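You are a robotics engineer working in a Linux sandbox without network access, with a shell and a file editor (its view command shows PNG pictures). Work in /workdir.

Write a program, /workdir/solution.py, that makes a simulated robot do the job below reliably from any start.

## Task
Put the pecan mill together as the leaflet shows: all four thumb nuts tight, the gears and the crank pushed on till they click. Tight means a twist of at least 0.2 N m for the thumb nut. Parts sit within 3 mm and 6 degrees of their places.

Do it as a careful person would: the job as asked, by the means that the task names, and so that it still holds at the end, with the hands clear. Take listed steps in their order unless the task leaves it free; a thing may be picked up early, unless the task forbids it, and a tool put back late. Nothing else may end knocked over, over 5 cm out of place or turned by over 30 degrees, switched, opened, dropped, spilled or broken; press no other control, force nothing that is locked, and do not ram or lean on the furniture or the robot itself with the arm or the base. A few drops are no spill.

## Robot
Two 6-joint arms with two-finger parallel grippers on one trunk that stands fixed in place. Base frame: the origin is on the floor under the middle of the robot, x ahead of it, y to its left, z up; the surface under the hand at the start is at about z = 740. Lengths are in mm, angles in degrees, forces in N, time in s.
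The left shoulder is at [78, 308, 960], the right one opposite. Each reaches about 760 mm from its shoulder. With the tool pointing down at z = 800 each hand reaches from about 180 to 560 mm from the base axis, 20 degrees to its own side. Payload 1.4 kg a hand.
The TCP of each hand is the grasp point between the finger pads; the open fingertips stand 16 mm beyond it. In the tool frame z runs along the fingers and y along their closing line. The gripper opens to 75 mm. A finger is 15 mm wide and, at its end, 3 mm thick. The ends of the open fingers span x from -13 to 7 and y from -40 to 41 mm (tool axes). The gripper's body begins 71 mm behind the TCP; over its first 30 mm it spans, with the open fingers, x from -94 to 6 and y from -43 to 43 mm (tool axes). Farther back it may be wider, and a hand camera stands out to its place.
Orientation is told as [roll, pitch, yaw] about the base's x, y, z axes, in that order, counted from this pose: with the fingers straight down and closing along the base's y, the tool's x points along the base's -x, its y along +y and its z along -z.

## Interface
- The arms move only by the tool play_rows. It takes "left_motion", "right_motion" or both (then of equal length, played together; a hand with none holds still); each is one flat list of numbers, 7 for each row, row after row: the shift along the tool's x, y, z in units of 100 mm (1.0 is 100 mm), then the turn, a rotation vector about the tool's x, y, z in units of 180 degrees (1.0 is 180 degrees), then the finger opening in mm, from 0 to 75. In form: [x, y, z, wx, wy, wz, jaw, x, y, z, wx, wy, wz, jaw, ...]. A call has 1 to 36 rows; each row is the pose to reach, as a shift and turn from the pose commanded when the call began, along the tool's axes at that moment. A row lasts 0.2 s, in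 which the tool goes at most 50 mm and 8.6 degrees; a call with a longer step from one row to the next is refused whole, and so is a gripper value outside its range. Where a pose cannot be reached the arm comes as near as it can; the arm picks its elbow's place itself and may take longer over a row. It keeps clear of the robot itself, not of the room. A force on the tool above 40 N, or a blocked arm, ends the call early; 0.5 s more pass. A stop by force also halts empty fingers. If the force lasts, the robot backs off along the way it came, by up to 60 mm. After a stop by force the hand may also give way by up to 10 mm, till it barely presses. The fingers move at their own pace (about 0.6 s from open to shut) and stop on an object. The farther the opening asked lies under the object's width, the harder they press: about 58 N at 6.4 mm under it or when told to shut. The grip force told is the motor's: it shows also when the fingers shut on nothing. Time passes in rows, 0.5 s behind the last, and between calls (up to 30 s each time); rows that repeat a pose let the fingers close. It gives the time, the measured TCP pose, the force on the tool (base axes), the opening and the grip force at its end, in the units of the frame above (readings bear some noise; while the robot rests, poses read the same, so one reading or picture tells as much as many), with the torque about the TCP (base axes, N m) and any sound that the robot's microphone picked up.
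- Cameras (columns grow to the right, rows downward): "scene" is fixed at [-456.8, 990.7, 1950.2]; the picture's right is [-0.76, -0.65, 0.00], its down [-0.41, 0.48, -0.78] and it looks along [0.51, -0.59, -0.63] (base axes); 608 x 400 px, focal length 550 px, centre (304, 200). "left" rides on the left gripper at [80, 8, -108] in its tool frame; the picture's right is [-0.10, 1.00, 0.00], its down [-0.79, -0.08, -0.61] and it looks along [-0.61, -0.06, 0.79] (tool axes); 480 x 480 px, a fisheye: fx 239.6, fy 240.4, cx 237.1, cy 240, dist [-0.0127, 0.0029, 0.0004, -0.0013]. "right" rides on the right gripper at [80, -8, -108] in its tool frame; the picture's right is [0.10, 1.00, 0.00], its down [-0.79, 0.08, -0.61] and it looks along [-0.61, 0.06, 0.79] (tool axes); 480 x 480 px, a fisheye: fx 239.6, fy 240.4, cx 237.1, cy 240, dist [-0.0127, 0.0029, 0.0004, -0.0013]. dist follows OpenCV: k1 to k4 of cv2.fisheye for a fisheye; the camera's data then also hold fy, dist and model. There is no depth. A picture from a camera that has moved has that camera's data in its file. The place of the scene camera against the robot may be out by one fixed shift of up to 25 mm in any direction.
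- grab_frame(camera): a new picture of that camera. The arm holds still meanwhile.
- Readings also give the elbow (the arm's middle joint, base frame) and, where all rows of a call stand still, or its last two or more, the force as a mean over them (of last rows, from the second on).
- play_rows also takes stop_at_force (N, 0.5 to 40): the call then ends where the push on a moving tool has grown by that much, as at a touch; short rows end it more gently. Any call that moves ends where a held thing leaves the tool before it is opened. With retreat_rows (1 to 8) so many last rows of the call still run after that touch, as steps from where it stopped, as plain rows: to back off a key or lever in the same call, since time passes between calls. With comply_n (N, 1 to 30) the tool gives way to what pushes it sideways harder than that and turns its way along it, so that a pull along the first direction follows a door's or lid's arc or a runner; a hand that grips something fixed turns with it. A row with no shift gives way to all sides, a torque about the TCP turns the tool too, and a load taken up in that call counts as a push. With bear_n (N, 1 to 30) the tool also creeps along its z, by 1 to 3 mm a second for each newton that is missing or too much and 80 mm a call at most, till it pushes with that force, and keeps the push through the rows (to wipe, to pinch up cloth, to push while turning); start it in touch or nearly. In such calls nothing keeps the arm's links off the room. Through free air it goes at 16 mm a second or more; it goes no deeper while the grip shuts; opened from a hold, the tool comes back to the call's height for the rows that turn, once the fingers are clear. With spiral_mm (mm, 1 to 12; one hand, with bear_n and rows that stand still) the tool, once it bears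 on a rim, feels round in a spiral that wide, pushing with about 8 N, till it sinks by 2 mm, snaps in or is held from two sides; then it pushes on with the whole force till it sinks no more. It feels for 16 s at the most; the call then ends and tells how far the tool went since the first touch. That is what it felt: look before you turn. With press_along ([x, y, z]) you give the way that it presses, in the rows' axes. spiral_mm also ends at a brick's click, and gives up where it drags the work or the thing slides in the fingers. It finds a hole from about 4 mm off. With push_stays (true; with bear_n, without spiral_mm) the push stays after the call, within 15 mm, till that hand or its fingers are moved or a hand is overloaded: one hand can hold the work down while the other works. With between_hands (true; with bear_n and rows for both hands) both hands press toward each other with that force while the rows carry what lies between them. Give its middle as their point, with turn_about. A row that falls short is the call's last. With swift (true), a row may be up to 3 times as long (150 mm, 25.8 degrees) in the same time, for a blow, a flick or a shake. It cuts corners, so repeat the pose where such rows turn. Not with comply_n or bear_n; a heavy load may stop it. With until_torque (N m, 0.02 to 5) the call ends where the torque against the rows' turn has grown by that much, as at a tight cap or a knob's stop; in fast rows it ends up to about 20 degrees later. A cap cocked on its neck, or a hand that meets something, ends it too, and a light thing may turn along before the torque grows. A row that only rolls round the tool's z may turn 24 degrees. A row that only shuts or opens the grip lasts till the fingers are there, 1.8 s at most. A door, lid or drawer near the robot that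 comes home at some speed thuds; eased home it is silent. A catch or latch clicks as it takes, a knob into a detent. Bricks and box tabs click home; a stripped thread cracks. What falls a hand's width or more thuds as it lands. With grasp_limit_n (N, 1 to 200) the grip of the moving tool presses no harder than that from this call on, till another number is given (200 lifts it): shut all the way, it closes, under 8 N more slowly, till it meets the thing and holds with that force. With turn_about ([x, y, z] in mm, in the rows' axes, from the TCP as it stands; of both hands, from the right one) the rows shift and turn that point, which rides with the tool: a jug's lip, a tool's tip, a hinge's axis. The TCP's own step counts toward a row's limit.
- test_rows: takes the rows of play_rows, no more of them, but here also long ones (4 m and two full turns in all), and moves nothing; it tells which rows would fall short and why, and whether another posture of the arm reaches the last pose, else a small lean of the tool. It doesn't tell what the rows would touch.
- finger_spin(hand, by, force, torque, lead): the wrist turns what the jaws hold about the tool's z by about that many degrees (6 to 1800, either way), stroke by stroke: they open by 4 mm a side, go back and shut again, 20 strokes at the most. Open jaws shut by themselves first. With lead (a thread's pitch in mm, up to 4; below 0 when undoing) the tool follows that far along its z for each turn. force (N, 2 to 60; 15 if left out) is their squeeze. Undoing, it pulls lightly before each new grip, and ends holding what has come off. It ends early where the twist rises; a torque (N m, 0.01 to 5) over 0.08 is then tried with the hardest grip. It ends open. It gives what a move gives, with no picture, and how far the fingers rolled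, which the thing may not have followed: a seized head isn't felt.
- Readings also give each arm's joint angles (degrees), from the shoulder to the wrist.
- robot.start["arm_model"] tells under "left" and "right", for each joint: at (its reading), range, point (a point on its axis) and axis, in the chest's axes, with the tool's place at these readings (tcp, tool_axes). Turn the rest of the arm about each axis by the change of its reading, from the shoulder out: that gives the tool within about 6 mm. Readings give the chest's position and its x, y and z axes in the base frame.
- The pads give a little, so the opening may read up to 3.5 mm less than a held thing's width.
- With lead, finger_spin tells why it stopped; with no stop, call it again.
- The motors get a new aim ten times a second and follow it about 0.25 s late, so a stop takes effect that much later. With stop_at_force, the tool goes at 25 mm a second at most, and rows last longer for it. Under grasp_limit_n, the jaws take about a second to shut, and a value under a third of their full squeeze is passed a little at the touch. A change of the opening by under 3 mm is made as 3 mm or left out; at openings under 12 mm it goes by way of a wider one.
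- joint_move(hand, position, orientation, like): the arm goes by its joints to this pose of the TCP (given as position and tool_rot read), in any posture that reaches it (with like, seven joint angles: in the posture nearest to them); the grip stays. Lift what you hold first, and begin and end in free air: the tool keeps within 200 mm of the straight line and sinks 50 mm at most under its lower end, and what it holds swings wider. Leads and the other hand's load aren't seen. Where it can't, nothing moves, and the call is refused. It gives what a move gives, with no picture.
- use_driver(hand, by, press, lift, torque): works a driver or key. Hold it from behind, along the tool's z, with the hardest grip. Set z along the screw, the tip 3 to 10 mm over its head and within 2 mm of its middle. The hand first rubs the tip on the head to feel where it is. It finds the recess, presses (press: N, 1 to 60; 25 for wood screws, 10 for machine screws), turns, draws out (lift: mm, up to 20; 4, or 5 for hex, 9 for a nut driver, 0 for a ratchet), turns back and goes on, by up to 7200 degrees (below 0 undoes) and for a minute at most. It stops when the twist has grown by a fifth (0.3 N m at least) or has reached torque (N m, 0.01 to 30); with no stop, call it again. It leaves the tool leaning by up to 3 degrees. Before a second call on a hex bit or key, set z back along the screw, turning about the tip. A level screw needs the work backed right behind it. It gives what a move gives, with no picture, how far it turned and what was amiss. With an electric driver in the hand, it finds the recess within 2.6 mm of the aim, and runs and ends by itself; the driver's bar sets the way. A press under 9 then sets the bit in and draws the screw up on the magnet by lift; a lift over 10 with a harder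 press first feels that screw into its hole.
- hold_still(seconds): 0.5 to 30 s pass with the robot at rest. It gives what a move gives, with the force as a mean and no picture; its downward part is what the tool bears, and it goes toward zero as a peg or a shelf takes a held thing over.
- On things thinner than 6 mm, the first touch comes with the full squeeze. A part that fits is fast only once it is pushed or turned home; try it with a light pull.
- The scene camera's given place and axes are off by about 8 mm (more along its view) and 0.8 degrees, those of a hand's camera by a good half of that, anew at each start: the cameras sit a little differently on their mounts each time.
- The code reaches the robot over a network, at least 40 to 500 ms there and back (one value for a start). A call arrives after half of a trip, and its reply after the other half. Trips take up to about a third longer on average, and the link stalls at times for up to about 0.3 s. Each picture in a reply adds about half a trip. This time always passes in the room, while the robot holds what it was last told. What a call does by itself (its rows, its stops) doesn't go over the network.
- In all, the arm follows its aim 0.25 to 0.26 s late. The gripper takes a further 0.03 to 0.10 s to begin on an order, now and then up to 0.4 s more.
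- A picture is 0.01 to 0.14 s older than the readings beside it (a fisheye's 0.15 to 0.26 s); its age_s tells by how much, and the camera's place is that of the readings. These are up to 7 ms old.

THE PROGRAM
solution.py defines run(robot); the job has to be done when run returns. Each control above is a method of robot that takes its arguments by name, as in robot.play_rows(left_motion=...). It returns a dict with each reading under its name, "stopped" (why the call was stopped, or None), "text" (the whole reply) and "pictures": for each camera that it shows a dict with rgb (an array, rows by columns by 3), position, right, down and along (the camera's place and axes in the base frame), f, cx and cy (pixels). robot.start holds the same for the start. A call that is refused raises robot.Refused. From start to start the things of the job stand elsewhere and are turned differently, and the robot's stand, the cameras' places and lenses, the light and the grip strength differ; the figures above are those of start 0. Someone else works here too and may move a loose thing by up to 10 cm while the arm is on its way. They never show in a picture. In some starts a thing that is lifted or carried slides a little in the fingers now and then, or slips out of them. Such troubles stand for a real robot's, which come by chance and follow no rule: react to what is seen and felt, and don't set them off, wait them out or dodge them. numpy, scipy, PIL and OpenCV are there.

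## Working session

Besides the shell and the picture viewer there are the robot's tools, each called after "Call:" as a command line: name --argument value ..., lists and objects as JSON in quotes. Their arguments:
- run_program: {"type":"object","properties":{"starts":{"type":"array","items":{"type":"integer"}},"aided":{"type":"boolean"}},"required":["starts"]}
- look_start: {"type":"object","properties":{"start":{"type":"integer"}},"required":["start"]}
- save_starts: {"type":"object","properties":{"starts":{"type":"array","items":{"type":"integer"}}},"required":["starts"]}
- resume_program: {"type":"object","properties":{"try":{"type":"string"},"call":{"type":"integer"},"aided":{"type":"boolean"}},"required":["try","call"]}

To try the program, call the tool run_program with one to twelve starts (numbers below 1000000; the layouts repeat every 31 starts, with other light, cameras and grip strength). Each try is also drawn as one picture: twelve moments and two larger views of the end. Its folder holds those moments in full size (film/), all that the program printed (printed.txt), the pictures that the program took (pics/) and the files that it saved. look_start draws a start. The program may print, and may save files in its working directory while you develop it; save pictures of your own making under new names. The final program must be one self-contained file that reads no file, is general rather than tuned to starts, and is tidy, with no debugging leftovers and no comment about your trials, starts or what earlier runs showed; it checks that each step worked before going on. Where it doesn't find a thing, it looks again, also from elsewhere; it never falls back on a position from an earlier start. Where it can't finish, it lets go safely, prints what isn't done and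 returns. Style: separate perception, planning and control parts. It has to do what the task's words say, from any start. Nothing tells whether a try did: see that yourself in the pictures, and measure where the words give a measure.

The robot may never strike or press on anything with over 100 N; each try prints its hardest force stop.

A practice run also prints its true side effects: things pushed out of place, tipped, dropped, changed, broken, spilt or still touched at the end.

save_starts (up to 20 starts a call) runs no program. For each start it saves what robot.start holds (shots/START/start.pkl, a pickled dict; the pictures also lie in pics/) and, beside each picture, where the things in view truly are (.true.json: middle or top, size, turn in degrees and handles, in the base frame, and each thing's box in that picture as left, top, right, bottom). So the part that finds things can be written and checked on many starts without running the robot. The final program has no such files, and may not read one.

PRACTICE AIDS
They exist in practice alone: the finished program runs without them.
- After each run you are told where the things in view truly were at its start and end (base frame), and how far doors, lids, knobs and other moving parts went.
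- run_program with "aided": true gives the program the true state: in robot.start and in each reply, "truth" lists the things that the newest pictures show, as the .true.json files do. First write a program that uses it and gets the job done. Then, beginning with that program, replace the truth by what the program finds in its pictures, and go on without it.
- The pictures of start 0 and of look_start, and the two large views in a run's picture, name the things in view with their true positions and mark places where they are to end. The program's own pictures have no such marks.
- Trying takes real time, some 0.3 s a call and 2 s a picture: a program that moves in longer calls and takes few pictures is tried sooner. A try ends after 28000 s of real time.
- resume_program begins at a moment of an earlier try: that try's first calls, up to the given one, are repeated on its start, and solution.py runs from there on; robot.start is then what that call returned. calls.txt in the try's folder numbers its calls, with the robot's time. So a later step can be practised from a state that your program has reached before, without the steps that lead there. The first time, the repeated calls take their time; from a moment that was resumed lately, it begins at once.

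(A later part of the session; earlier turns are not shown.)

```bash
cd /workdir && ls && wc -l src/* && cat src/52_transfer*
```

```text
__pycache__
data
dev
loc.py
mk.sh
mont.py
pics
runs
shots
solution.py
src
src_038
src_040
src_041
src_043
src_044
start0
tab.py
tab2.py
v
    14 src/00_head.py
    88 src/10_geometry.py
   117 src/20_shapes.py
   108 src/25_parts.py
   230 src/30_vision.py
   198 src/40_arms.py
    71 src/42_bench.py
   207 src/43_finder.py
   105 src/44_sights.py
   194 src/45_kit.py
   110 src/48_bench.py
   156 src/50_planning.py
   351 src/52_transfer.py
   152 src/54_millplan.py
   260 src/60_control.py
   182 src/62_shop.py
   286 src/64_handling.py
   453 src/66_fitting.py
    84 src/70_job.py
  3366 total
# ---------------------------------------------------------------- planning: taking parts to their seats

Pick = namedtuple("Pick", "cost arm grip part place jaw")  # place: the part's, turned as the grip wants it
Put = namedtuple("Put", "cost hold place taker")  # taker: the other hand's pick, or None if the part is laid down
NO_PUT = Put(np.inf, None, None, None)
PICK_SLACK, SEAT_SLACK = 14, 5  # by how much the fingers open beyond a part's width
BRACE_JAW = 18
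USUAL_PUSH = 22.0  # N, to click a gear on


def before(seat, mill):
    """The robot and the mill, as it is when a seat's turn comes."""
    earlier = LEAFLET[:LEAFLET.index(seat)] if seat in LEAFLET else []
    return [(ROBOT, np.eye(4)), (FRAME, mill)] + [(other.kind.shape, mill @ other.place) for other in earlier]


def grip_strains(arm, grips, places, ways, slack, obstacles, wanted=True, least=1.0):
    """For each grip on a part and each place of the part, the strain of the way that goes with them."""
    strains = np.full((len(grips), len(places)), np.inf)
    tools, widths, _ = map(np.array, zip(*grips))
    for width in set(widths):
        some = np.flatnonzero((widths == width) & wanted)
        poses = (places @ tools[some, None]).reshape(-1, 4, 4)
        found = np.full(len(poses), np.inf)
        reached = np.flatnonzero(leeway(arm.joints(poses)) > 0) if len(some) else []
        if len(reached):
            found[reached] = strain(arm, ways(poses[reached]), min(OPEN, width + slack), obstacles, least)
        strains[some] = found.reshape(len(some), len(places))
    return strains


def bench_strains(arm, grips, places, obstacles, wanted=True, least=1.0, slack=PICK_SLACK):
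    def ways(tools):
        return np.concatenate([backed(tools, (0, 15, 35, 55)), shifted(tools, [40 * Z])], axis=1)

    return grip_strains(arm, grips, places, ways, slack, obstacles, wanted, least)


def bracing(push):
    """The force with which a hand holds the mill against a push."""
    return -push * np.clip(0.8 - 11.2 / np.linalg.norm(push), 0, 0.4) - 14 * Z


def braces(arm, mill, other, poses):
    """The poses at which a hand can hold the seated hopper, their strains, and their room from the other arm as it pushes at some poses.

    The robot keeps the arms' aims apart, which lie far beyond the hands then.
    """
    def bulk(one, joints):
        return np.concatenate([carried(one.tool(joints), hand_balls(BRACE_JAW)[-26::2]), arm_balls(one.side, joints)], axis=1)

    def room(a, b):
        gaps = cdist(a.reshape(-1, 4)[:, :3], b.reshape(-1, 4)[:, :3]) - a.reshape(-1, 4)[:, 3:] - b.reshape(-1, 4)[:, 3]
        return gaps.reshape(a.shape[:2] + b.shape[:2]).min(axis=(1, 3))

    places, push = mill @ HOPPER_SEAT.place @ HOPPER.turns, USUAL_PUSH * mill[:3, 1]
    strains = bench_strains(arm, HOPPER.grips, places, before(HOPPER_SEAT, mill))
    tools = (places @ np.array([grip.tool for grip in HOPPER.grips])[:, None])[np.isfinite(strains)]
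    holding, pushing = arm.joints(tools), other.joints(poses)
    aims = strained(arm.side, holding, bracing(push)), strained(other.side, pushing, push)
    rooms = np.minimum(room(bulk(arm, holding), bulk(other, pushing)) - 10, room(bulk(arm, aims[0]), bulk(other, aims[1])))
    return tools, strains[np.isfinite(strains)] + np.maximum(10 - leeway(aims[0]), 0) / 5, rooms


def plan_braces(arm, mill, other, tool):
    """Poses, in the mill's axes, at which a hand can steady the mill; first those far from the other arm."""
    tools, strains, rooms = braces(arm, mill, other, tool[None])
    return [inv(mill) @ tools[k] for k in np.argsort(strains - np.minimum(rooms[:, 0], 90) / 12) if rooms[k, 0] > -15]


def seat_strains(arm, grips, seat, mill, obstacles, wanted=True, least=1.0):
    steps = np.vstack([np.outer((0, 0.15, 0.3, 0.65), seat.lead * seat.out), seat.hover]) @ mill[:3, :3].T

    def ways(tools):
        return np.concatenate([shifted(tools, steps), backed(tools, (20, 50))], axis=1)

    strains = grip_strains(arm, grips, mill @ seat.stops, ways, SEAT_SLACK, obstacles, wanted, least)
    if seat in PRESS_SEATS:
        tools = (mill @ seat.stops @ np.array([grip.tool for grip in grips])[:, None])[np.isfinite(strains)]
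        room = braces(Arm(-arm.side, arm.mount), mill, arm, tools)[2].max(axis=0, initial=-30)
        strains[np.isfinite(strains)] += np.maximum(55 - room, 0) / 12
    return strains


def grip_costs(kind):
    return np.array([grip.cost for grip in kind.grips])


def seat_costs(arms, seat, mill, obstacles):
    """For each arm and each grip, what it takes to bring a part into its seat."""
    return np.array([seat_strains(arm, seat.kind.grips, seat, mill, obstacles, seat.serving).min(axis=1)
                     for arm in arms]) + grip_costs(seat.kind)


def onward_costs(arms, seat, bench, *without):
    """The costs of seating a part as the bench is now, but for some loose parts."""
    costs = seat_costs(arms, seat, bench.mill, bench.obstacles(*without))
    for arm, spurned in bench.spurned:
        costs[arms.index(arm), [grip is spurned for grip in seat.kind.grips]] += 5
    return costs


def picks(arms, part, obstacles, onward=None):
    """The ways to pick a part up, the best first, given what each arm's grips cost from there on."""
    kind, found = part.kind, []
    places = part.place @ kind.turns
    shunned = part.shunned(places @ np.array([grip.tool for grip in kind.grips])[:, None])
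    for arm, costs in zip(arms, [grip_costs(kind)] * len(arms) if onward is None else onward):
        strains = bench_strains(arm, kind.grips, places, obstacles, np.isfinite(costs)) + costs[:, None] + shunned
        found += [Pick(row.min(), arm, grip, part, places[row.argmin()], min(OPEN, grip.width + PICK_SLACK))
                  for grip, row in zip(kind.grips, strains) if row.min() < np.inf]
    return sorted(found, key=lambda pick: pick.cost)


def headroom(kind, place, tool, jaw):
    """How far open fingers can sink from a pose before they touch a lying part or the bench; None if that is far."""
    drops = np.arange(-3, 12.5, 0.5)
    floor = apply(place, kind.shape.corners)[:, 2].min()
    free = clearance(carried(shifted(tool[None], np.outer(drops, -Z))[0], hand_balls(jaw)), [(kind.shape, place)], floor=floor)
    return drops[np.argmax(free < 0.2)] if free[0] > 0.2 > free.min() else None


def skewed_picks(arms, part, obstacles):
    """Picks for a part that no hand can meet squarely: the fingers come askew and turn it as they shut."""
    kind, found = part.kind, []
    around = obstacles + [(kind.shape, part.place)]
    for angle in range(12, kind.skew_limit + 1, 12):
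        skews = np.array([shift(z=8) @ spin(axis, angle) @ shift(z=-8) for axis in circle(1, 0, 12)[:-1, [0, 2, 1]]])
        for grip in kind.grips:
            places = (part.place @ kind.turns[:, None] @ grip.tool @ skews @ inv(grip.tool)).reshape(-1, 4, 4)
            for arm in arms:
                row = bench_strains(arm, [grip], places, around, slack=PICK_SLACK + 0.6 * angle)[0] + grip.cost + angle / 8
                if row.min() < np.inf:
                    found.append(Pick(row.min(), arm, grip, part, places[row.argmin()], min(OPEN, grip.width + PICK_SLACK + 0.6 * angle)))
        if len(found) > 3:
            break
    return sorted(found, key=lambda pick: pick.cost)


def any_picks(arms, part, obstacles):
    return some_of(picks(arms, part, obstacles) or skewed_picks(arms, part, obstacles))


def some_of(holds, count=24):
    """The best holds and an even choice of the others."""
    return holds[:count // 3] + holds[count // 3::len(holds) // (count - count // 3) + 1]


def resting_places(part, room, near):
    """Free places for a part to lie in, spot by spot, from a point outward. One that has tumbled may lie as it did."""
    kind = part.kind
    rests = [rest for rest in kind.rests if apply(rest.place, kind.shape.corners)[:, 2].min() < 10]
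    rests += [rest for rest in kind.tumbles if rest.place[2, :3] @ part.place[2, :3] > 0.95]
    turned = np.array([spin(Z, yaw) @ rest.place for rest in rests for yaw in np.arange(0, max(rest.period, 1), 20)])
    outlines = carried(turned, kind.balls[::3])[..., :2]
    spots, rooms = CELLS[::3, ::3].reshape(-1, 2), room[::3, ::3].ravel()
    order = np.argsort(np.linalg.norm(spots - near, axis=1) - 2 * np.minimum(rooms, kind.shape.radius + 35))
    spots = spots[order[rooms[order] > 20]]
    while len(spots):
        spot, free = spots[0], room[cell_of(outlines + spots[0])].min(axis=1) > 16
        spots = spots[np.linalg.norm(spots - spot, axis=1) > 45 * free.any()]
        if free.any():
            yield shift(*spot, TABLE) @ turned[free]


def plan_rest(arms, holds, onward, room, near, obstacles, least=1.0):
    """The best of some holds and a place to lay the part down in, from where there are many ways to take it on."""
    best, kind = NO_PUT, holds[0].part.kind
    for count, places in enumerate(resting_places(holds[0].part, room, near)):
        alike = (places[:, None] @ kind.turns).reshape(-1, 4, 4)
        there = np.full((len(holds), len(alike)), np.inf)
        for arm in arms:
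            own = [k for k, hold in enumerate(holds) if hold.arm is arm]
            if own:
                there[own] = bench_strains(arm, [holds[k].grip for k in own], alike, obstacles, least=least)
        there += np.array([hold.cost for hold in holds])[:, None]
        reached = np.isfinite(there).any(axis=0).reshape(len(places), -1).any(axis=1).repeat(len(kind.turns))
        if reached.any():
            on = np.vstack([bench_strains(arm, kind.grips, alike[reached], obstacles, np.isfinite(costs)) + costs[:, None]
                            for arm, costs in zip(arms, onward)]).reshape(len(arms) * len(kind.grips), -1, len(kind.turns))
            costs = there[:, reached] - 0.5 * np.logaddexp.reduce(-2 * on, axis=(0, 2)).repeat(len(kind.turns))
            k, place = np.unravel_index(costs.argmin(), costs.shape)
            if costs[k, place] < best.cost:
                best = Put(costs[k, place], holds[k], alike[reached][place], None)
        if best.cost < 3 + count or count > (24 if best.hold else 70):
            break
    return best


def offering_poses(arm):
    """Poses of a hand that holds a part out to the other one, above the mill."""
    tools = np.array([pose((x, y * arm.side, 1070), turn(Z, -yaw * arm.side) @ turn(Y, pitch) @ turn(Z, roll))
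                      for x in (360, 440) for y in (-40, 40) for yaw in (0, 30, 60, 90)
                      for pitch in (70, 95, 120, 145) for roll in range(0, 360, 20)])
    return tools[leeway(arm.joints(tools)) > 8]


def finger_sweep(tool, width, jaw):
    """A hand's balls as it holds a part at a pose, and as it comes or goes with its fingers open."""
    return np.array([carried(tool, hand_balls(width)), *carried(backed(tool[None], (0, 25, 55))[0], hand_balls(jaw))])


def plan_meeting(arms, kind, hold, onward, obstacles):
    """A place in the air where the other hand can take a held part with a grip that takes it on."""
    giver, taker = arms if hold.arm is arms[0] else arms[::-1]
    costs = onward[arms.index(taker)]
    ways = [(costs[k], kind.grips[k], turn_) for k in some_of([k for k in np.argsort(costs) if costs[k] < np.inf])
            for turn_ in kind.turns[::len(kind.turns) // 12 or 1]]
    giving = np.vstack(finger_sweep(hold.grip.tool, hold.grip.width, min(OPEN, hold.grip.width + 8)))
    offers, options = offering_poses(giver), []
    for cost, grip, turn_ in ways:
        jaw = min(OPEN, grip.width + PICK_SLACK)
        room = clearance(finger_sweep(turn_ @ grip.tool, grip.width, jaw), [(Balls(giving), np.eye(4))], floor=-np.inf).min()
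        if room > 5:
            places = offers @ inv(hold.grip.tool) @ turn_
            free = leeway(taker.joints(backed(places @ grip.tool, (0, 55)))).min(axis=1)
            options += [(cost + 12 / room + 20 / free[k], offers[k], grip, places[k], jaw) for k in np.argsort(-free)[:4] if free[k] > 6]
    for cost, offer, grip, place, jaw in sorted(options, key=lambda option: option[0])[:40]:
        body = arm_body(giver.side, giver.joints(offer), offer, hand_balls(OPEN)[-26:], 10)
        strains = (strain(giver, backed(offer[None], (0, 50)), OPEN, obstacles, 10)
                   + strain(taker, backed((place @ grip.tool)[None], (0, 25, 55)), jaw, obstacles + [body], 10))
        if strains[0] < np.inf:
            place_ = offer @ inv(hold.grip.tool)
            return Put(hold.cost + cost + strains[0], hold, place_, Pick(cost, taker, grip, Part(kind, place_), place, jaw))
    return NO_PUT


def relay_costs(arms, part, onward, obstacles):
    """For each arm and some of a part's grips, what it takes to hand the part over to a grip that takes it on."""
    kind, costs = part.kind, np.full(np.shape(onward), np.inf)
    for side, arm in enumerate(arms):
        for k in some_of(list(np.argsort(grip_costs(kind))), 15):
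            costs[side, k] = plan_meeting(arms, kind, Pick(0, arm, kind.grips[k], part, None, 0), onward, obstacles).cost
    return costs


def plan_regrasp(arms, bench, holds, onward, obstacles, least=1.0):
    """How to come from one of some holds to a grip that takes a part on: by way of the bench, or from hand to hand."""
    part = holds[0].part
    kind, near = part.kind, (part.place[:2, 3] + (380, 0)) / 2
    kept_free = footprint((LANE, bench.mill)) & (kind is not BOX and BOX_SEAT not in bench.seated)
    room = bench.room([part], np.any([kept_free] + [np.linalg.norm(CELLS - tool[:2, 3], axis=-1) < 25 for tool in part.tried], axis=0))
    for relayed in (False, True):
        costs = relay_costs(arms, part, onward, obstacles) if relayed else onward
        best = NO_PUT if kind in ROLLERS else plan_rest(arms, holds, costs, room, near, obstacles, least)
        for hold in some_of(holds, 9):
            if best.cost > 9 + 9 * relayed:
                best = min(best, plan_meeting(arms, kind, hold, costs, obstacles), key=lambda put: put.cost)
        if best.hold:
            return best
    later = np.where(np.isfinite(onward).any(axis=1, keepdims=True), 16, 26) + grip_costs(kind)
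    return plan_rest(arms, holds, np.minimum(onward, later), room, near, obstacles, least)


def plan_fetch(arms, bench, seat):
    """The pick that starts a part on its way to a seat, straight if that can be and has not failed; None if there is none."""
    parts = [part for part in bench.loose if part.kind is seat.kind]
    onward = onward_costs(arms, seat, bench, *parts)
    for clutter in (bench.clutter, []) if onward.min() < np.inf else ():
        straight = min((pick for part in parts for pick in picks(arms, part, bench.obstacles(part) + clutter, onward)[:1]),
                       key=lambda pick: pick.cost, default=None)
        if straight and (straight.part.strikes < 2 or straight.cost < 6):
            return straight
        for part in parts:
            holds = any_picks(arms, part, bench.obstacles(part) + clutter)
            put = plan_regrasp(arms, bench, holds, onward, bench.obstacles(part) + clutter) if holds else NO_PUT
            if put.hold and (put.taker or sum(gap(put.place, put.hold.place)) > 30):
                return put.hold
        if straight:
            return straight
    return None


def find_blocker(arms, bench, seat):
    """A loose part without which the next one could be picked up and seated."""
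    parts = [part for part in bench.loose if part.kind is seat.kind]
    spots = [part.place for part in parts] + [bench.mill @ shift(*seat.out * seat.lead) @ seat.place]
    for other in sorted(bench.loose, key=lambda other: min(gap(other.place, spot)[0] for spot in spots))[:len(parts) + 5]:
        if (seat_costs(arms, seat, bench.mill, bench.obstacles(other, *parts)).min() < np.inf
                and any(any_picks(arms, part, bench.obstacles(other, part)) for part in parts if part is not other)):
            return other
    return None


Rake = namedtuple("Rake", "cost arm tool step")
RAKE_HOVER = 10


def summit(shape, place):
    """A spot on the top of a lying thing: near its middle, and rather toward the middle of the bench."""
    offsets = np.mgrid[-60:61:2, -60:61:2, 0:1].reshape(3, -1).T
    spots = np.r_[apply(place, shape.centre)[:2], apply(place, shape.corners)[:, 2].max()] + offsets
    ratings = np.linalg.norm(offsets, axis=1) + 0.8 * np.linalg.norm(spots[:, :2] - (420, 0), axis=1)
    return spots[np.argmin(ratings + 99 * (shape.depth(apply(inv(place), spots - 4 * Z)) > 0))]


def plan_rake(arms, bench, part):
    """A stroke of a shut hand that, pressing on a part's top, draws it to where it can be picked up; or None."""
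    shape, obstacles = part.kind.shape, bench.obstacles(part)
    tools = np.array([pose(summit(shape, part.place), turn(Z, yaw)) @ shift(7, 0, 2) @ spin(Y, 90 + slope) @ spin(Z, roll) @ shift(z=-15.5)
                      for yaw in range(0, 360, 15) for slope in (22, 28, 36, 45, 55) for roll in range(0, 360, 90)])
    room, rakes = bench.room([part]), []
    for step in (length * turn(Z, angle) @ X for angle in range(0, 360, 30) for length in (45, 75)):
        lane = room[footprint((shape, part.place), (shape, shift(*step) @ part.place))].min()
        ways = shifted(tools, [0 * Z, step / 2, step, step + 30 * Z])
        ways = np.concatenate([backed(shift(z=RAKE_HOVER) @ tools, (55, 0)), ways], axis=1)
        for arm in arms:
            costs = strain(arm, ways, 0, obstacles) + tools[:, :3, 2] @ (2 * unit(step) - 3 * Z) + 12 / (lane + 4) + part.shunned(tools)
            rakes.append(Rake(costs.min(), arm, tools[costs.argmin()], step))
    rakes = [rake for rake in sorted(rakes, key=lambda rake: rake.cost) if rake.cost < np.inf]
    for plan in (picks, any_picks):
        for rake in rakes[:12]:
            if plan(arms, Part(part.kind, shift(*0.7 * rake.step) @ part.place), obstacles):
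                return rake
    return next(iter(rakes), None)


def best_stop(hold, seat, bench):
    """The place in its seat, in the mill's axes, that a part is brought to the most easily as it is held; or None."""
    if not seat.serves(hold.meant) or gap(hold.meant.tool, hold.grip.tool)[1] > 15 and seat in PRESS_SEATS:
        return None
    strains = sum(seat_strains(hold.arm, [grip], seat, bench.mill, bench.obstacles(), least=least)[0] / 2
                  for grip, least in ((hold.meant, -0.3), (hold.grip, -2.5)))
    hanging = 1 - seat.stops[:, 2, 1] if seat.kind is CRANK else 0
    return seat.stops[np.argmin(strains + hanging)] if strains.min() < np.inf else None


Sweep = namedtuple("Sweep", "rating arm tools entry")  # the hand comes down from above one of the poses
SWEEP_STEP, SWEEP_JAW, SWEEP_HOVER = 7.5, 34, 30


def plan_sweep(arms, seat, mill, obstacles):
    """The hand and its poses, in the mill's axes, for the best clockwise stroke on a nut that has come down."""
    best = Sweep(-np.inf, None, None, 0)
    turns = np.array([spin(Z, -angle) for angle in np.arange(0, 450, SWEEP_STEP)])
    for grip in [g for g in pinches((0, 0, 11), Y, 26, ((0, 0, 8.5),)) if g.tool[2, 2] < -0.7]:
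        tools = seat.place @ turns @ grip.tool
        for arm in arms:
            strains, entries = [strain(arm, shifted(mill @ tools, np.outer(heights, Z)), SWEEP_JAW, obstacles, least)
                                for heights, least in (((0, 8), 2.0), ((18, SWEEP_HOVER), 0.0))]
            smooth, run = abs(np.diff(arm.joints(mill @ tools), axis=0, prepend=0)).max(axis=1) < 4 * SWEEP_STEP, 0
            for k in range(len(tools)):
                run = (run * smooth[k] + 1) * np.isfinite(strains[k])
                length = min(run, 12)
                first = k + 1 - (run + length) // 2
                chosen = slice(first, first + length)
                if length > 3 and entries[chosen].min() < np.inf:
                    rating = np.log(length - 2) - 0.9 * np.arccos(-grip.tool[2, 2]) - 0.1 * strains[chosen].mean()
                    if rating > best.rating:
                        best = Sweep(rating, arm, tools[chosen], entries[chosen].argmin())
    return best
```

```bash
cd /workdir && cat src/45_kit* && cat dev/tumb.py
```

```text
# ---------------------------------------------------------------- planning: how parts are held and where they go

Grip = namedtuple("Grip", "tool width cost")
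Rest = namedtuple("Rest", "place period")  # a part's place over a spot of the bench, and the turn that leaves it alike
SPINS = np.array([spin(Z, a) for a in range(0, 360, 15)])
FINGER_PADS = ((-3, 0, 0), (-1, 0, 8))


def carried(poses, balls):
    """The balls at each of the poses."""
    centres = balls[:, :3] @ poses[..., :3, :3].swapaxes(-1, -2) + poses[..., None, :3, 3]
    return np.concatenate([centres, np.broadcast_to(balls[:, 3:], centres.shape[:-1] + (1,))], axis=-1)


def pinches(spot, closing, width, pads=FINGER_PADS, cost=0.0, either_way=False):
    """Grips with the pads on a spot of a part, closing along an axis, the fingers coming from all round it."""
    y = unit(closing)
    x = unit(np.cross(y, Z if abs(y[2]) < 0.9 else X))
    base = pose(spot, np.c_[x, y, np.cross(x, y)])
    return [Grip(base @ spin(Z, flip) @ spin(Y, angle) @ shift(*np.negative(pad)), width, cost + pad[2] / 16)
            for flip in ((0, 180) if either_way else (0,)) for angle in range(0, 360, 10) for pad in pads]


class Kind:
    """A kind of part: its shape, the turns that leave it alike, the ways that it can lie, and the grips that it allows."""

    def __init__(self, name, pieces, turns, rests, grips, pass_mark, weight, pitch=2.0, lift=0.3, skew_limit=12, margin=0.3, tips=()):
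        self.name, self.shape, self.turns, self.rests = name, Shape(pieces, pitch), np.array(turns), rests
        self.tumbles = [self._tipped(unit(down)) for down in tips]  # the ways that it may lie after a fall
        self.pass_mark, self.weight, self.lift, self.skew_limit = pass_mark, weight, lift, skew_limit
        self.small = self.shape.radius < 30  # too small for a picture to tell its distance and its lean
        skin = Shape(pieces, 7.0).outline(1e4 * unit((1, 2, 3)))[0]
        self.balls = np.c_[skin, np.full(len(skin), 1.5)]
        self.grips = [grip for grip in grips if self._clears(grip, margin)]
        lying = carried(rests[0].place @ np.array([g.tool for g in self.grips]), hand_balls(40))
        self.handy = (lying[..., 2] - lying[..., 3]).min(axis=1) > 1.5  # the grips that the bench top leaves room for

    def _tipped(self, down):
        place = pose(rotation=Rotation.align_vectors([-Z, X], [down, np.cross(down, (1, 2, 3))], (1e6, 1))[0].as_matrix())
        place = place @ shift(*-self.shape.centre)
        return Rest(shift(z=-apply(place, self.shape.corners)[:, 2].min()) @ place, 360 if any(down[:2]) else self.rests[0].period)

    def _clears(self, grip, margin):
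        """True if the open fingers come to a grip without touching the part."""
        ways = (carried(grip.tool @ shift(z=-back), hand_balls(grip.width + 6)) for back in (0, 7, 14, 21, 28, 36))
        return all(np.min(self.shape.depth(balls[:, :3]) - balls[:, 3]) > margin for balls in ways)


@lru_cache(maxsize=None)
def hand_balls(jaw):
    """Balls (x, y, z, radius; tool axes) that fill the fingers, the gripper's body and its camera."""
    balls = []
    sections = np.array(FINGER[::-1])
    for z in (14, 11, 7, 3, -1, -5, -10, -15, -21, -28, -36, -46, -58):
        back, front, thick = [np.interp(z, sections[:, 0], sections[:, k]) for k in (1, 2, 3)]
        for x in np.linspace(back + thick / 2, front - thick / 2, 5):
            balls += [(x, side * (jaw + thick) / 2, z, thick / 2) for side in SIGNS]
    balls += [(x, y, -82, 17) for x in (-82, -56, -30, -5) for y in (-32, -11, 11, 32)]
    balls += [(-44, 0, z, 38) for z in (-110, -135, -166)] + [(x, 0, -110, 13) for x in (5, 20, 35, 50, 65)]
    return np.array(balls + [(80, y, -108, 22) for y in (-8, 8)])


def bearing_kind(paint, height, notched_on_top):
    grips = [g for x, cost in ((0, 0), (-8, 0.3), (8, 0.3), (-32, 2), (32, 2))
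             for g in pinches((x, 0, height - 7), Y, 10, ((-3, 0, 8),), cost)]
    grips += [g for x in (-32, 32) for g in pinches((x, 0, height / 2), Z, height, ((0, 0, 12),), 2, True)]
    grips += [g for x in (-32, 0, 32) for g in pinches((x, 0, 7), Y, 10, ((-3, 0, 8),), 2.5) if g.tool[2, 2] > 0.6]
    rests = [Rest(shift(), 180), Rest(shift(y=height / 2, z=5) @ LEVEL, 360)]
    return Kind(f"{paint} bearing", bearing_pieces(paint, height, notched_on_top), SPINS[::12], rests, grips, 0.76, 0.2,
                lift=3, skew_limit=48, tips=(X, Z))


def roller_kind(name, paint, crank_end):
    ends = [Grip(pose((dx, 0, 23.5), np.diag([-1, 1, -1])) @ spin(Z, flip), 65, 0) for flip in (0, 180) for dx in (-3, 0, 3)]
    return Kind(name, roller_pieces(paint, crank_end), [spin(Y, a) for a in range(0, 360, 6)],
                [Rest(shift(z=z), 360) for z in (29, 18)], ends + pinches((0, 0, 0), X, 36, ((-3, 0, 2),), 1), 0.63, 3.0, lift=4)


def hopper_kind():
    wall = pinches((0, -35.5, 48), (0, 0.984, 0.179), 3.2, ((-3, 0, 2),), either_way=True)
    grips = wall + [g._replace(tool=spin(Z, 90) @ g.tool) for g in wall]
    grips += [g for x, y in ((0, -44), (-79, 0)) for g in pinches((x, y, PLATE / 2), Z, PLATE, ((0, 0, 6),), 6, True)
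              if g.tool[:2, 2] @ unit((x, y)) < -0.9]
    return Kind("hopper", hopper_pieces(), SPINS[::12], [Rest(shift(), 180)], grips, 0.7, 3.4, pitch=3,
                tips=(Z, (0, -4, 1), (-17, 0, 15)))


def box_kind():
    spots = [((i * 33.9, y, 34), X, cost) for i in SIGNS for y, cost in ((-22, 0), (38, 0.5))]
    spots += [((i * 17, y, 35), Y, cost) for i in SIGNS for y, cost in ((-39.4, 0.5), (56.4, 1))]
    grips = [g for spot, closing, cost in spots for g in pinches(spot, closing, 3.2, ((-3, 0, 3),), cost, True)]
    grips += [g for g in pinches((0, -54, 22), X, 16, ((0, 0, 7),), 4, True) if g.tool[2, 2] > 0.4]
    return Kind("catch box", box_pieces(), SPINS[:1], [Rest(shift(), 360)], grips, 0.64, 0.8, pitch=3, margin=2.5, tips=(X, -X, Y, Z))


def pushed_box_kind():
    """The catch box with, for grips, the poses in which open fingers touch its front on both sides of the knob, or shut ones the knob."""
    both = [(g, -41, 47) for a in (-25, 0, 25) for g in pinches((0, 0, 18), turn(Y, a) @ X, 36, ((0, 0, 15),), abs(a) / 80, True)]
    shut = [(g, -41 - KNOB_OUT, 31) for a in range(0, 180, 30) for g in pinches((0, 0, 19), turn(Y, a) @ X, -4, ((0, 0, 15),), 1.2, True)]
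    shut += [(g._replace(tool=spin(X, a) @ g.tool), -41 - KNOB_OUT, 31) for a in (20, 30)
             for g in pinches((0, 0, 19), Y, -4, ((0, 0, 15),), 1.2, True) if g.tool[2, 2] < -0.7]
    pushes = []
    for grip, front, height in both + shut:
        if grip.tool[1, 2] > 0.3 and grip.tool[2, 2] < 0:
            balls = carried(grip.tool, hand_balls(grip.width + 6))
            reach = (balls[:, 1] + balls[:, 3])[balls[:, 2] < height].max()
            pushes.append(Grip(shift(y=front - 0.5 - reach) @ grip.tool, grip.width, grip.cost - 15 / 16))
    return Kind("catch box", box_pieces(), SPINS[:1], [Rest(shift(), 360)], pushes, 0.64, 0.0, pitch=3)


def head_on(grip, degrees=31):
    """True for a grip on a hub that can push hard along the hub's axis."""
    return grip.tool[2, 2] < -np.cos(np.radians(degrees)) and np.hypot(*grip.tool[:2, 3]) < 12


def gear_kind(paint, weight):
    grips = [g for g in pinches((0, 0, 16), Y, 20, ((-1, 0, 9), (0, 0, 11), (0, 0, 13))) if head_on(g)]
    grips += [g for g in pinches((0, 0, 4.5), Y, 42, ((0, 0, 10),), 2) if g.tool[2, 2] > 0.1]
    return Kind(f"{paint} gear", gear_pieces(paint), SPINS, [Rest(shift(), 0)], grips, 0.72, weight, tips=(Y, (0, 18, 17), Z))


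def crank_kind():
    rests = [Rest(shift(y=30, z=12.3) @ spin(X, 2.8) @ spin(Y, 85 * i) @ shift(z=-20), 360) for i in SIGNS] + [Rest(shift(y=30), 360)]
    grips = [g._replace(cost=g.cost + 2 + 2 * g.tool[2, 2]) for a in range(0, 180, 45) for z in (13, 15)
             for g in pinches((0, 0, z), turn(Z, a) @ Y, 21, ((0, 0, 10),), (z - 13) / 4, True) if head_on(g, 95)]
    grips += pinches((0, -31, 2.5), Z, 4, ((0, 0, 10),), 1, True)
    return Kind("crank", crank_pieces(), SPINS[:1], rests, grips, 0.76, 0.8, margin=1.5)


def frame_kind():
    webs = [g for i in SIGNS for y in (-20, -10, 0, 10, 20) for z in (112, 124, 137)
            for g in pinches((47 * i, y, z), X, 6, ((-3, 0, 0),), (abs(y) + z - 112) / 40, True)]
    walls = [g for x, y in STUDS for z in (115, 135) for g in pinches((x, y, z), Y, 18, ((-3, 0, 0),), 1.5, True)]
    return Kind("mill frame", frame_pieces(), SPINS[:1], [Rest(shift(), 360)], webs + walls, 0.5, 25.0, pitch=4)


def knob_grips(height, width):
    return [g for a in (0, 30, 60) for g in pinches((0, 0, height), turn(Z, a) @ Y, width)]


def guard_kind():
    grips = knob_grips(37, 13.6) + [g for g in pinches((0, 21, 2), Z, 4, ((0, 0, 9),), 2, True) if g.tool[1, 2] < -0.6]
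    return Kind("finger guard", guard_pieces(), SPINS[::6], [Rest(shift(), 90)], grips, 0.76, 0.3, tips=((0, 9, 4),))


def lid_kind():
    grips = knob_grips(31, 24) + [g for g in pinches((0, 34, 10.7), Z, 4.5, ((0, 0, 9),), 2, True) if g.tool[1, 2] < -0.6]
    return Kind("hopper lid", lid_pieces(), SPINS[::6], [Rest(shift(), 90)], grips, 0.76, 0.3, tips=((0, 31, 39), Z))


def nut_kind():
    grips = pinches((0, 0, 11), Y, 26, ((0, 0, 7), (0, 0, 10)))
    grips += [g for g in pinches((0, 0, 11), Y, 26, ((0, 0, 12),), 1) if g.tool[2, 2] > 0.5]
    return Kind("thumb nut", nut_pieces(), SPINS, [Rest(shift(), 0)], grips, 0.97, 0.1, tips=((0, 7, -10), Y, Z))


MILL, BOX, HOPPER, CRANK = frame_kind(), box_kind(), hopper_kind(), crank_kind()
WHITE, BLUE = bearing_kind("white", 25, True), bearing_kind("blue", 34.5, False)
BLACK_ROLLER, SILVER_ROLLER = roller_kind("black roller", "black", False), roller_kind("silver roller", "silver", True)
ROLLERS = BLACK_ROLLER, SILVER_ROLLER
BLACK_GEAR, BRASS_GEAR = gear_kind("black", 0.3), gear_kind("brass", 1.0)
GUARD, LID, NUT = guard_kind(), lid_kind(), nut_kind()
KIT = {BLUE: 2, BRASS_GEAR: 1, BLACK_GEAR: 1, HOPPER: 1, LID: 1, BLACK_ROLLER: 1, SILVER_ROLLER: 1, CRANK: 1, GUARD: 1, NUT: 4,
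       BOX: 1, WHITE: 2}  # those that are easiest to tell come first
PLAY = {BOX: 8.0, WHITE: 7.0, BLUE: 7.0, HOPPER: 6.0, NUT: 4.5, BLACK_GEAR: 9.0, BRASS_GEAR: 9.0, CRANK: 9.0}  # mm short, yet in


class Seat:
    """A part's place in the mill's axes, the way that it comes from (up to where it is free), how far short of its
    place it stops before it is screwed or pressed home, the grips that serve, and by how much it must come from above."""

    def __init__(self, kind, place, lead, short=0.0, serves=lambda grip: True, rise=0.0):
        self.kind, self.place, self.out, self.lead = kind, place, unit(lead), np.linalg.norm(lead) - short
        self.hover = (self.lead + 12) * self.out + rise * Z  # where the hand takes aim
        self.serves, self.serving = serves, np.array([serves(grip) for grip in kind.grips])
        self.play = PLAY.get(kind, 3.5)
        self.twist = 9.0 if kind in (BLACK_GEAR, BRASS_GEAR) else 1.5  # degrees, to and fro, where it catches
        self.stops = shift(*short * self.out) @ place @ (SPINS if kind is CRANK else kind.turns)


BOX_START = Seat(BOX, shift(0, -66, 7.5), -52 * Y, rise=16)
BOX_SEAT = Seat(BOX, shift(0, -22.3, 8), -47 * Y)
BOX_PUSH = Seat(pushed_box_kind(), BOX_SEAT.place, -52 * Y)
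WHITE_SEATS = [Seat(WHITE, shift(0, y, SILL), 68 * Z) for y in (SLOT_Y, -SLOT_Y)]
ROLLER_SEATS = [Seat(kind, shift(x, 0, AXLE_Z), 45 * Z) for kind, x in zip(ROLLERS, (-AXLE_X, AXLE_X))]
BLUE_SEATS = [Seat(BLUE, shift(0, y, AXLE_Z), 43 * Z) for y in (SLOT_Y, -SLOT_Y)]
HOPPER_SEAT = Seat(HOPPER, shift(z=TOP), 28 * Z)
NUT_SEATS = [Seat(NUT, shift(x, y, TOP + PLATE + 1), 24 * Z, 7) for x, y in STUDS]
PRESS_SEATS = [Seat(BLACK_GEAR, shift(-AXLE_X, -55, AXLE_Z) @ LEVEL, -26 * Y, 3, head_on),
               Seat(BRASS_GEAR, shift(AXLE_X, -55, AXLE_Z) @ LEVEL, -43 * Y, 3, head_on),
               Seat(CRANK, shift(AXLE_X, -75, AXLE_Z) @ LEVEL, -24 * Y, 3, lambda grip: head_on(grip, 75))]
GUARD_SEAT = Seat(GUARD, shift(z=157), 61 * Z)
LID_SEAT = Seat(LID, shift(z=202), 20 * Z)
LEAFLET = [BOX_SEAT, *WHITE_SEATS, *ROLLER_SEATS, *BLUE_SEATS, HOPPER_SEAT, *NUT_SEATS, *PRESS_SEATS, GUARD_SEAT, LID_SEAT]
__name__='x'; exec(open('/workdir/dev/dry.py').read()); __name__='__main__'
def case(a):
    name,t,pos,yaw=a; kind=K[name]
    A,M,P,B=pickle.load(open('/workdir/data/full70.pkl','rb')); arms=[Arm(s,a[0]) for s,a in zip((1,-1),A)]
    b=Bench(flat_pose(405,-100,-15,TABLE)); seat=first_seat(kind)
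    for s in (LEAFLET[:LEAFLET.index(seat)] if seat in LEAFLET else []): b.seated[s]=s.place
    b.add(kind,flat_pose(*pos,yaw,TABLE)@kind.tumbles[t].place); b.top|=(CELLS[...,0]>280)&(abs(CELLS[...,1])<560); b.chart(np.ones(CELLS.shape[:2],bool)); OUT.clear(); PEND.clear()
    s=object.__new__(Shop); s.link=L(); s.hands=[FH(nm,a) for nm,a in zip(SIDES,arms)]; s.arms=arms; s.bench=b; s.chance=np.random.default_rng(0)
    s.calibration=types.SimpleNamespace(doubt=lambda v,p:0); s.lacking=lambda:({} if b.loose or holder(s) else {kind:1}); t0=time.process_time()
    try: put_in(s,seat); r='ok'
    except Trouble as e: r='FAIL '+str(e)[:14]
    return name,t,r+':'+''.join(o[0] for o in OUT),round(time.process_time()-t0)
import multiprocessing as mp
names=sys.argv[1:]
C=[(k.name,t,pos,yaw) for k in KIT if any(n in k.name for n in names) for t in range(len(k.tumbles)) if not os.environ.get("T") or f"{k.name[:5]}{t}" in os.environ["T"] for pos,yaw in (((420,200),0),((540,120),100),((380,-350),200),((560,-330),300))]
with mp.Pool(int(os.environ.get('J',2))) as p: R=p.map(case,C,1)
for i in range(0,len(R),4): _print(R[i][0],R[i][1],-K[R[i][0]].tumbles[R[i][1]].place[2,:3].round(1),[r[2:] for r in R[i:i+4]])
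```

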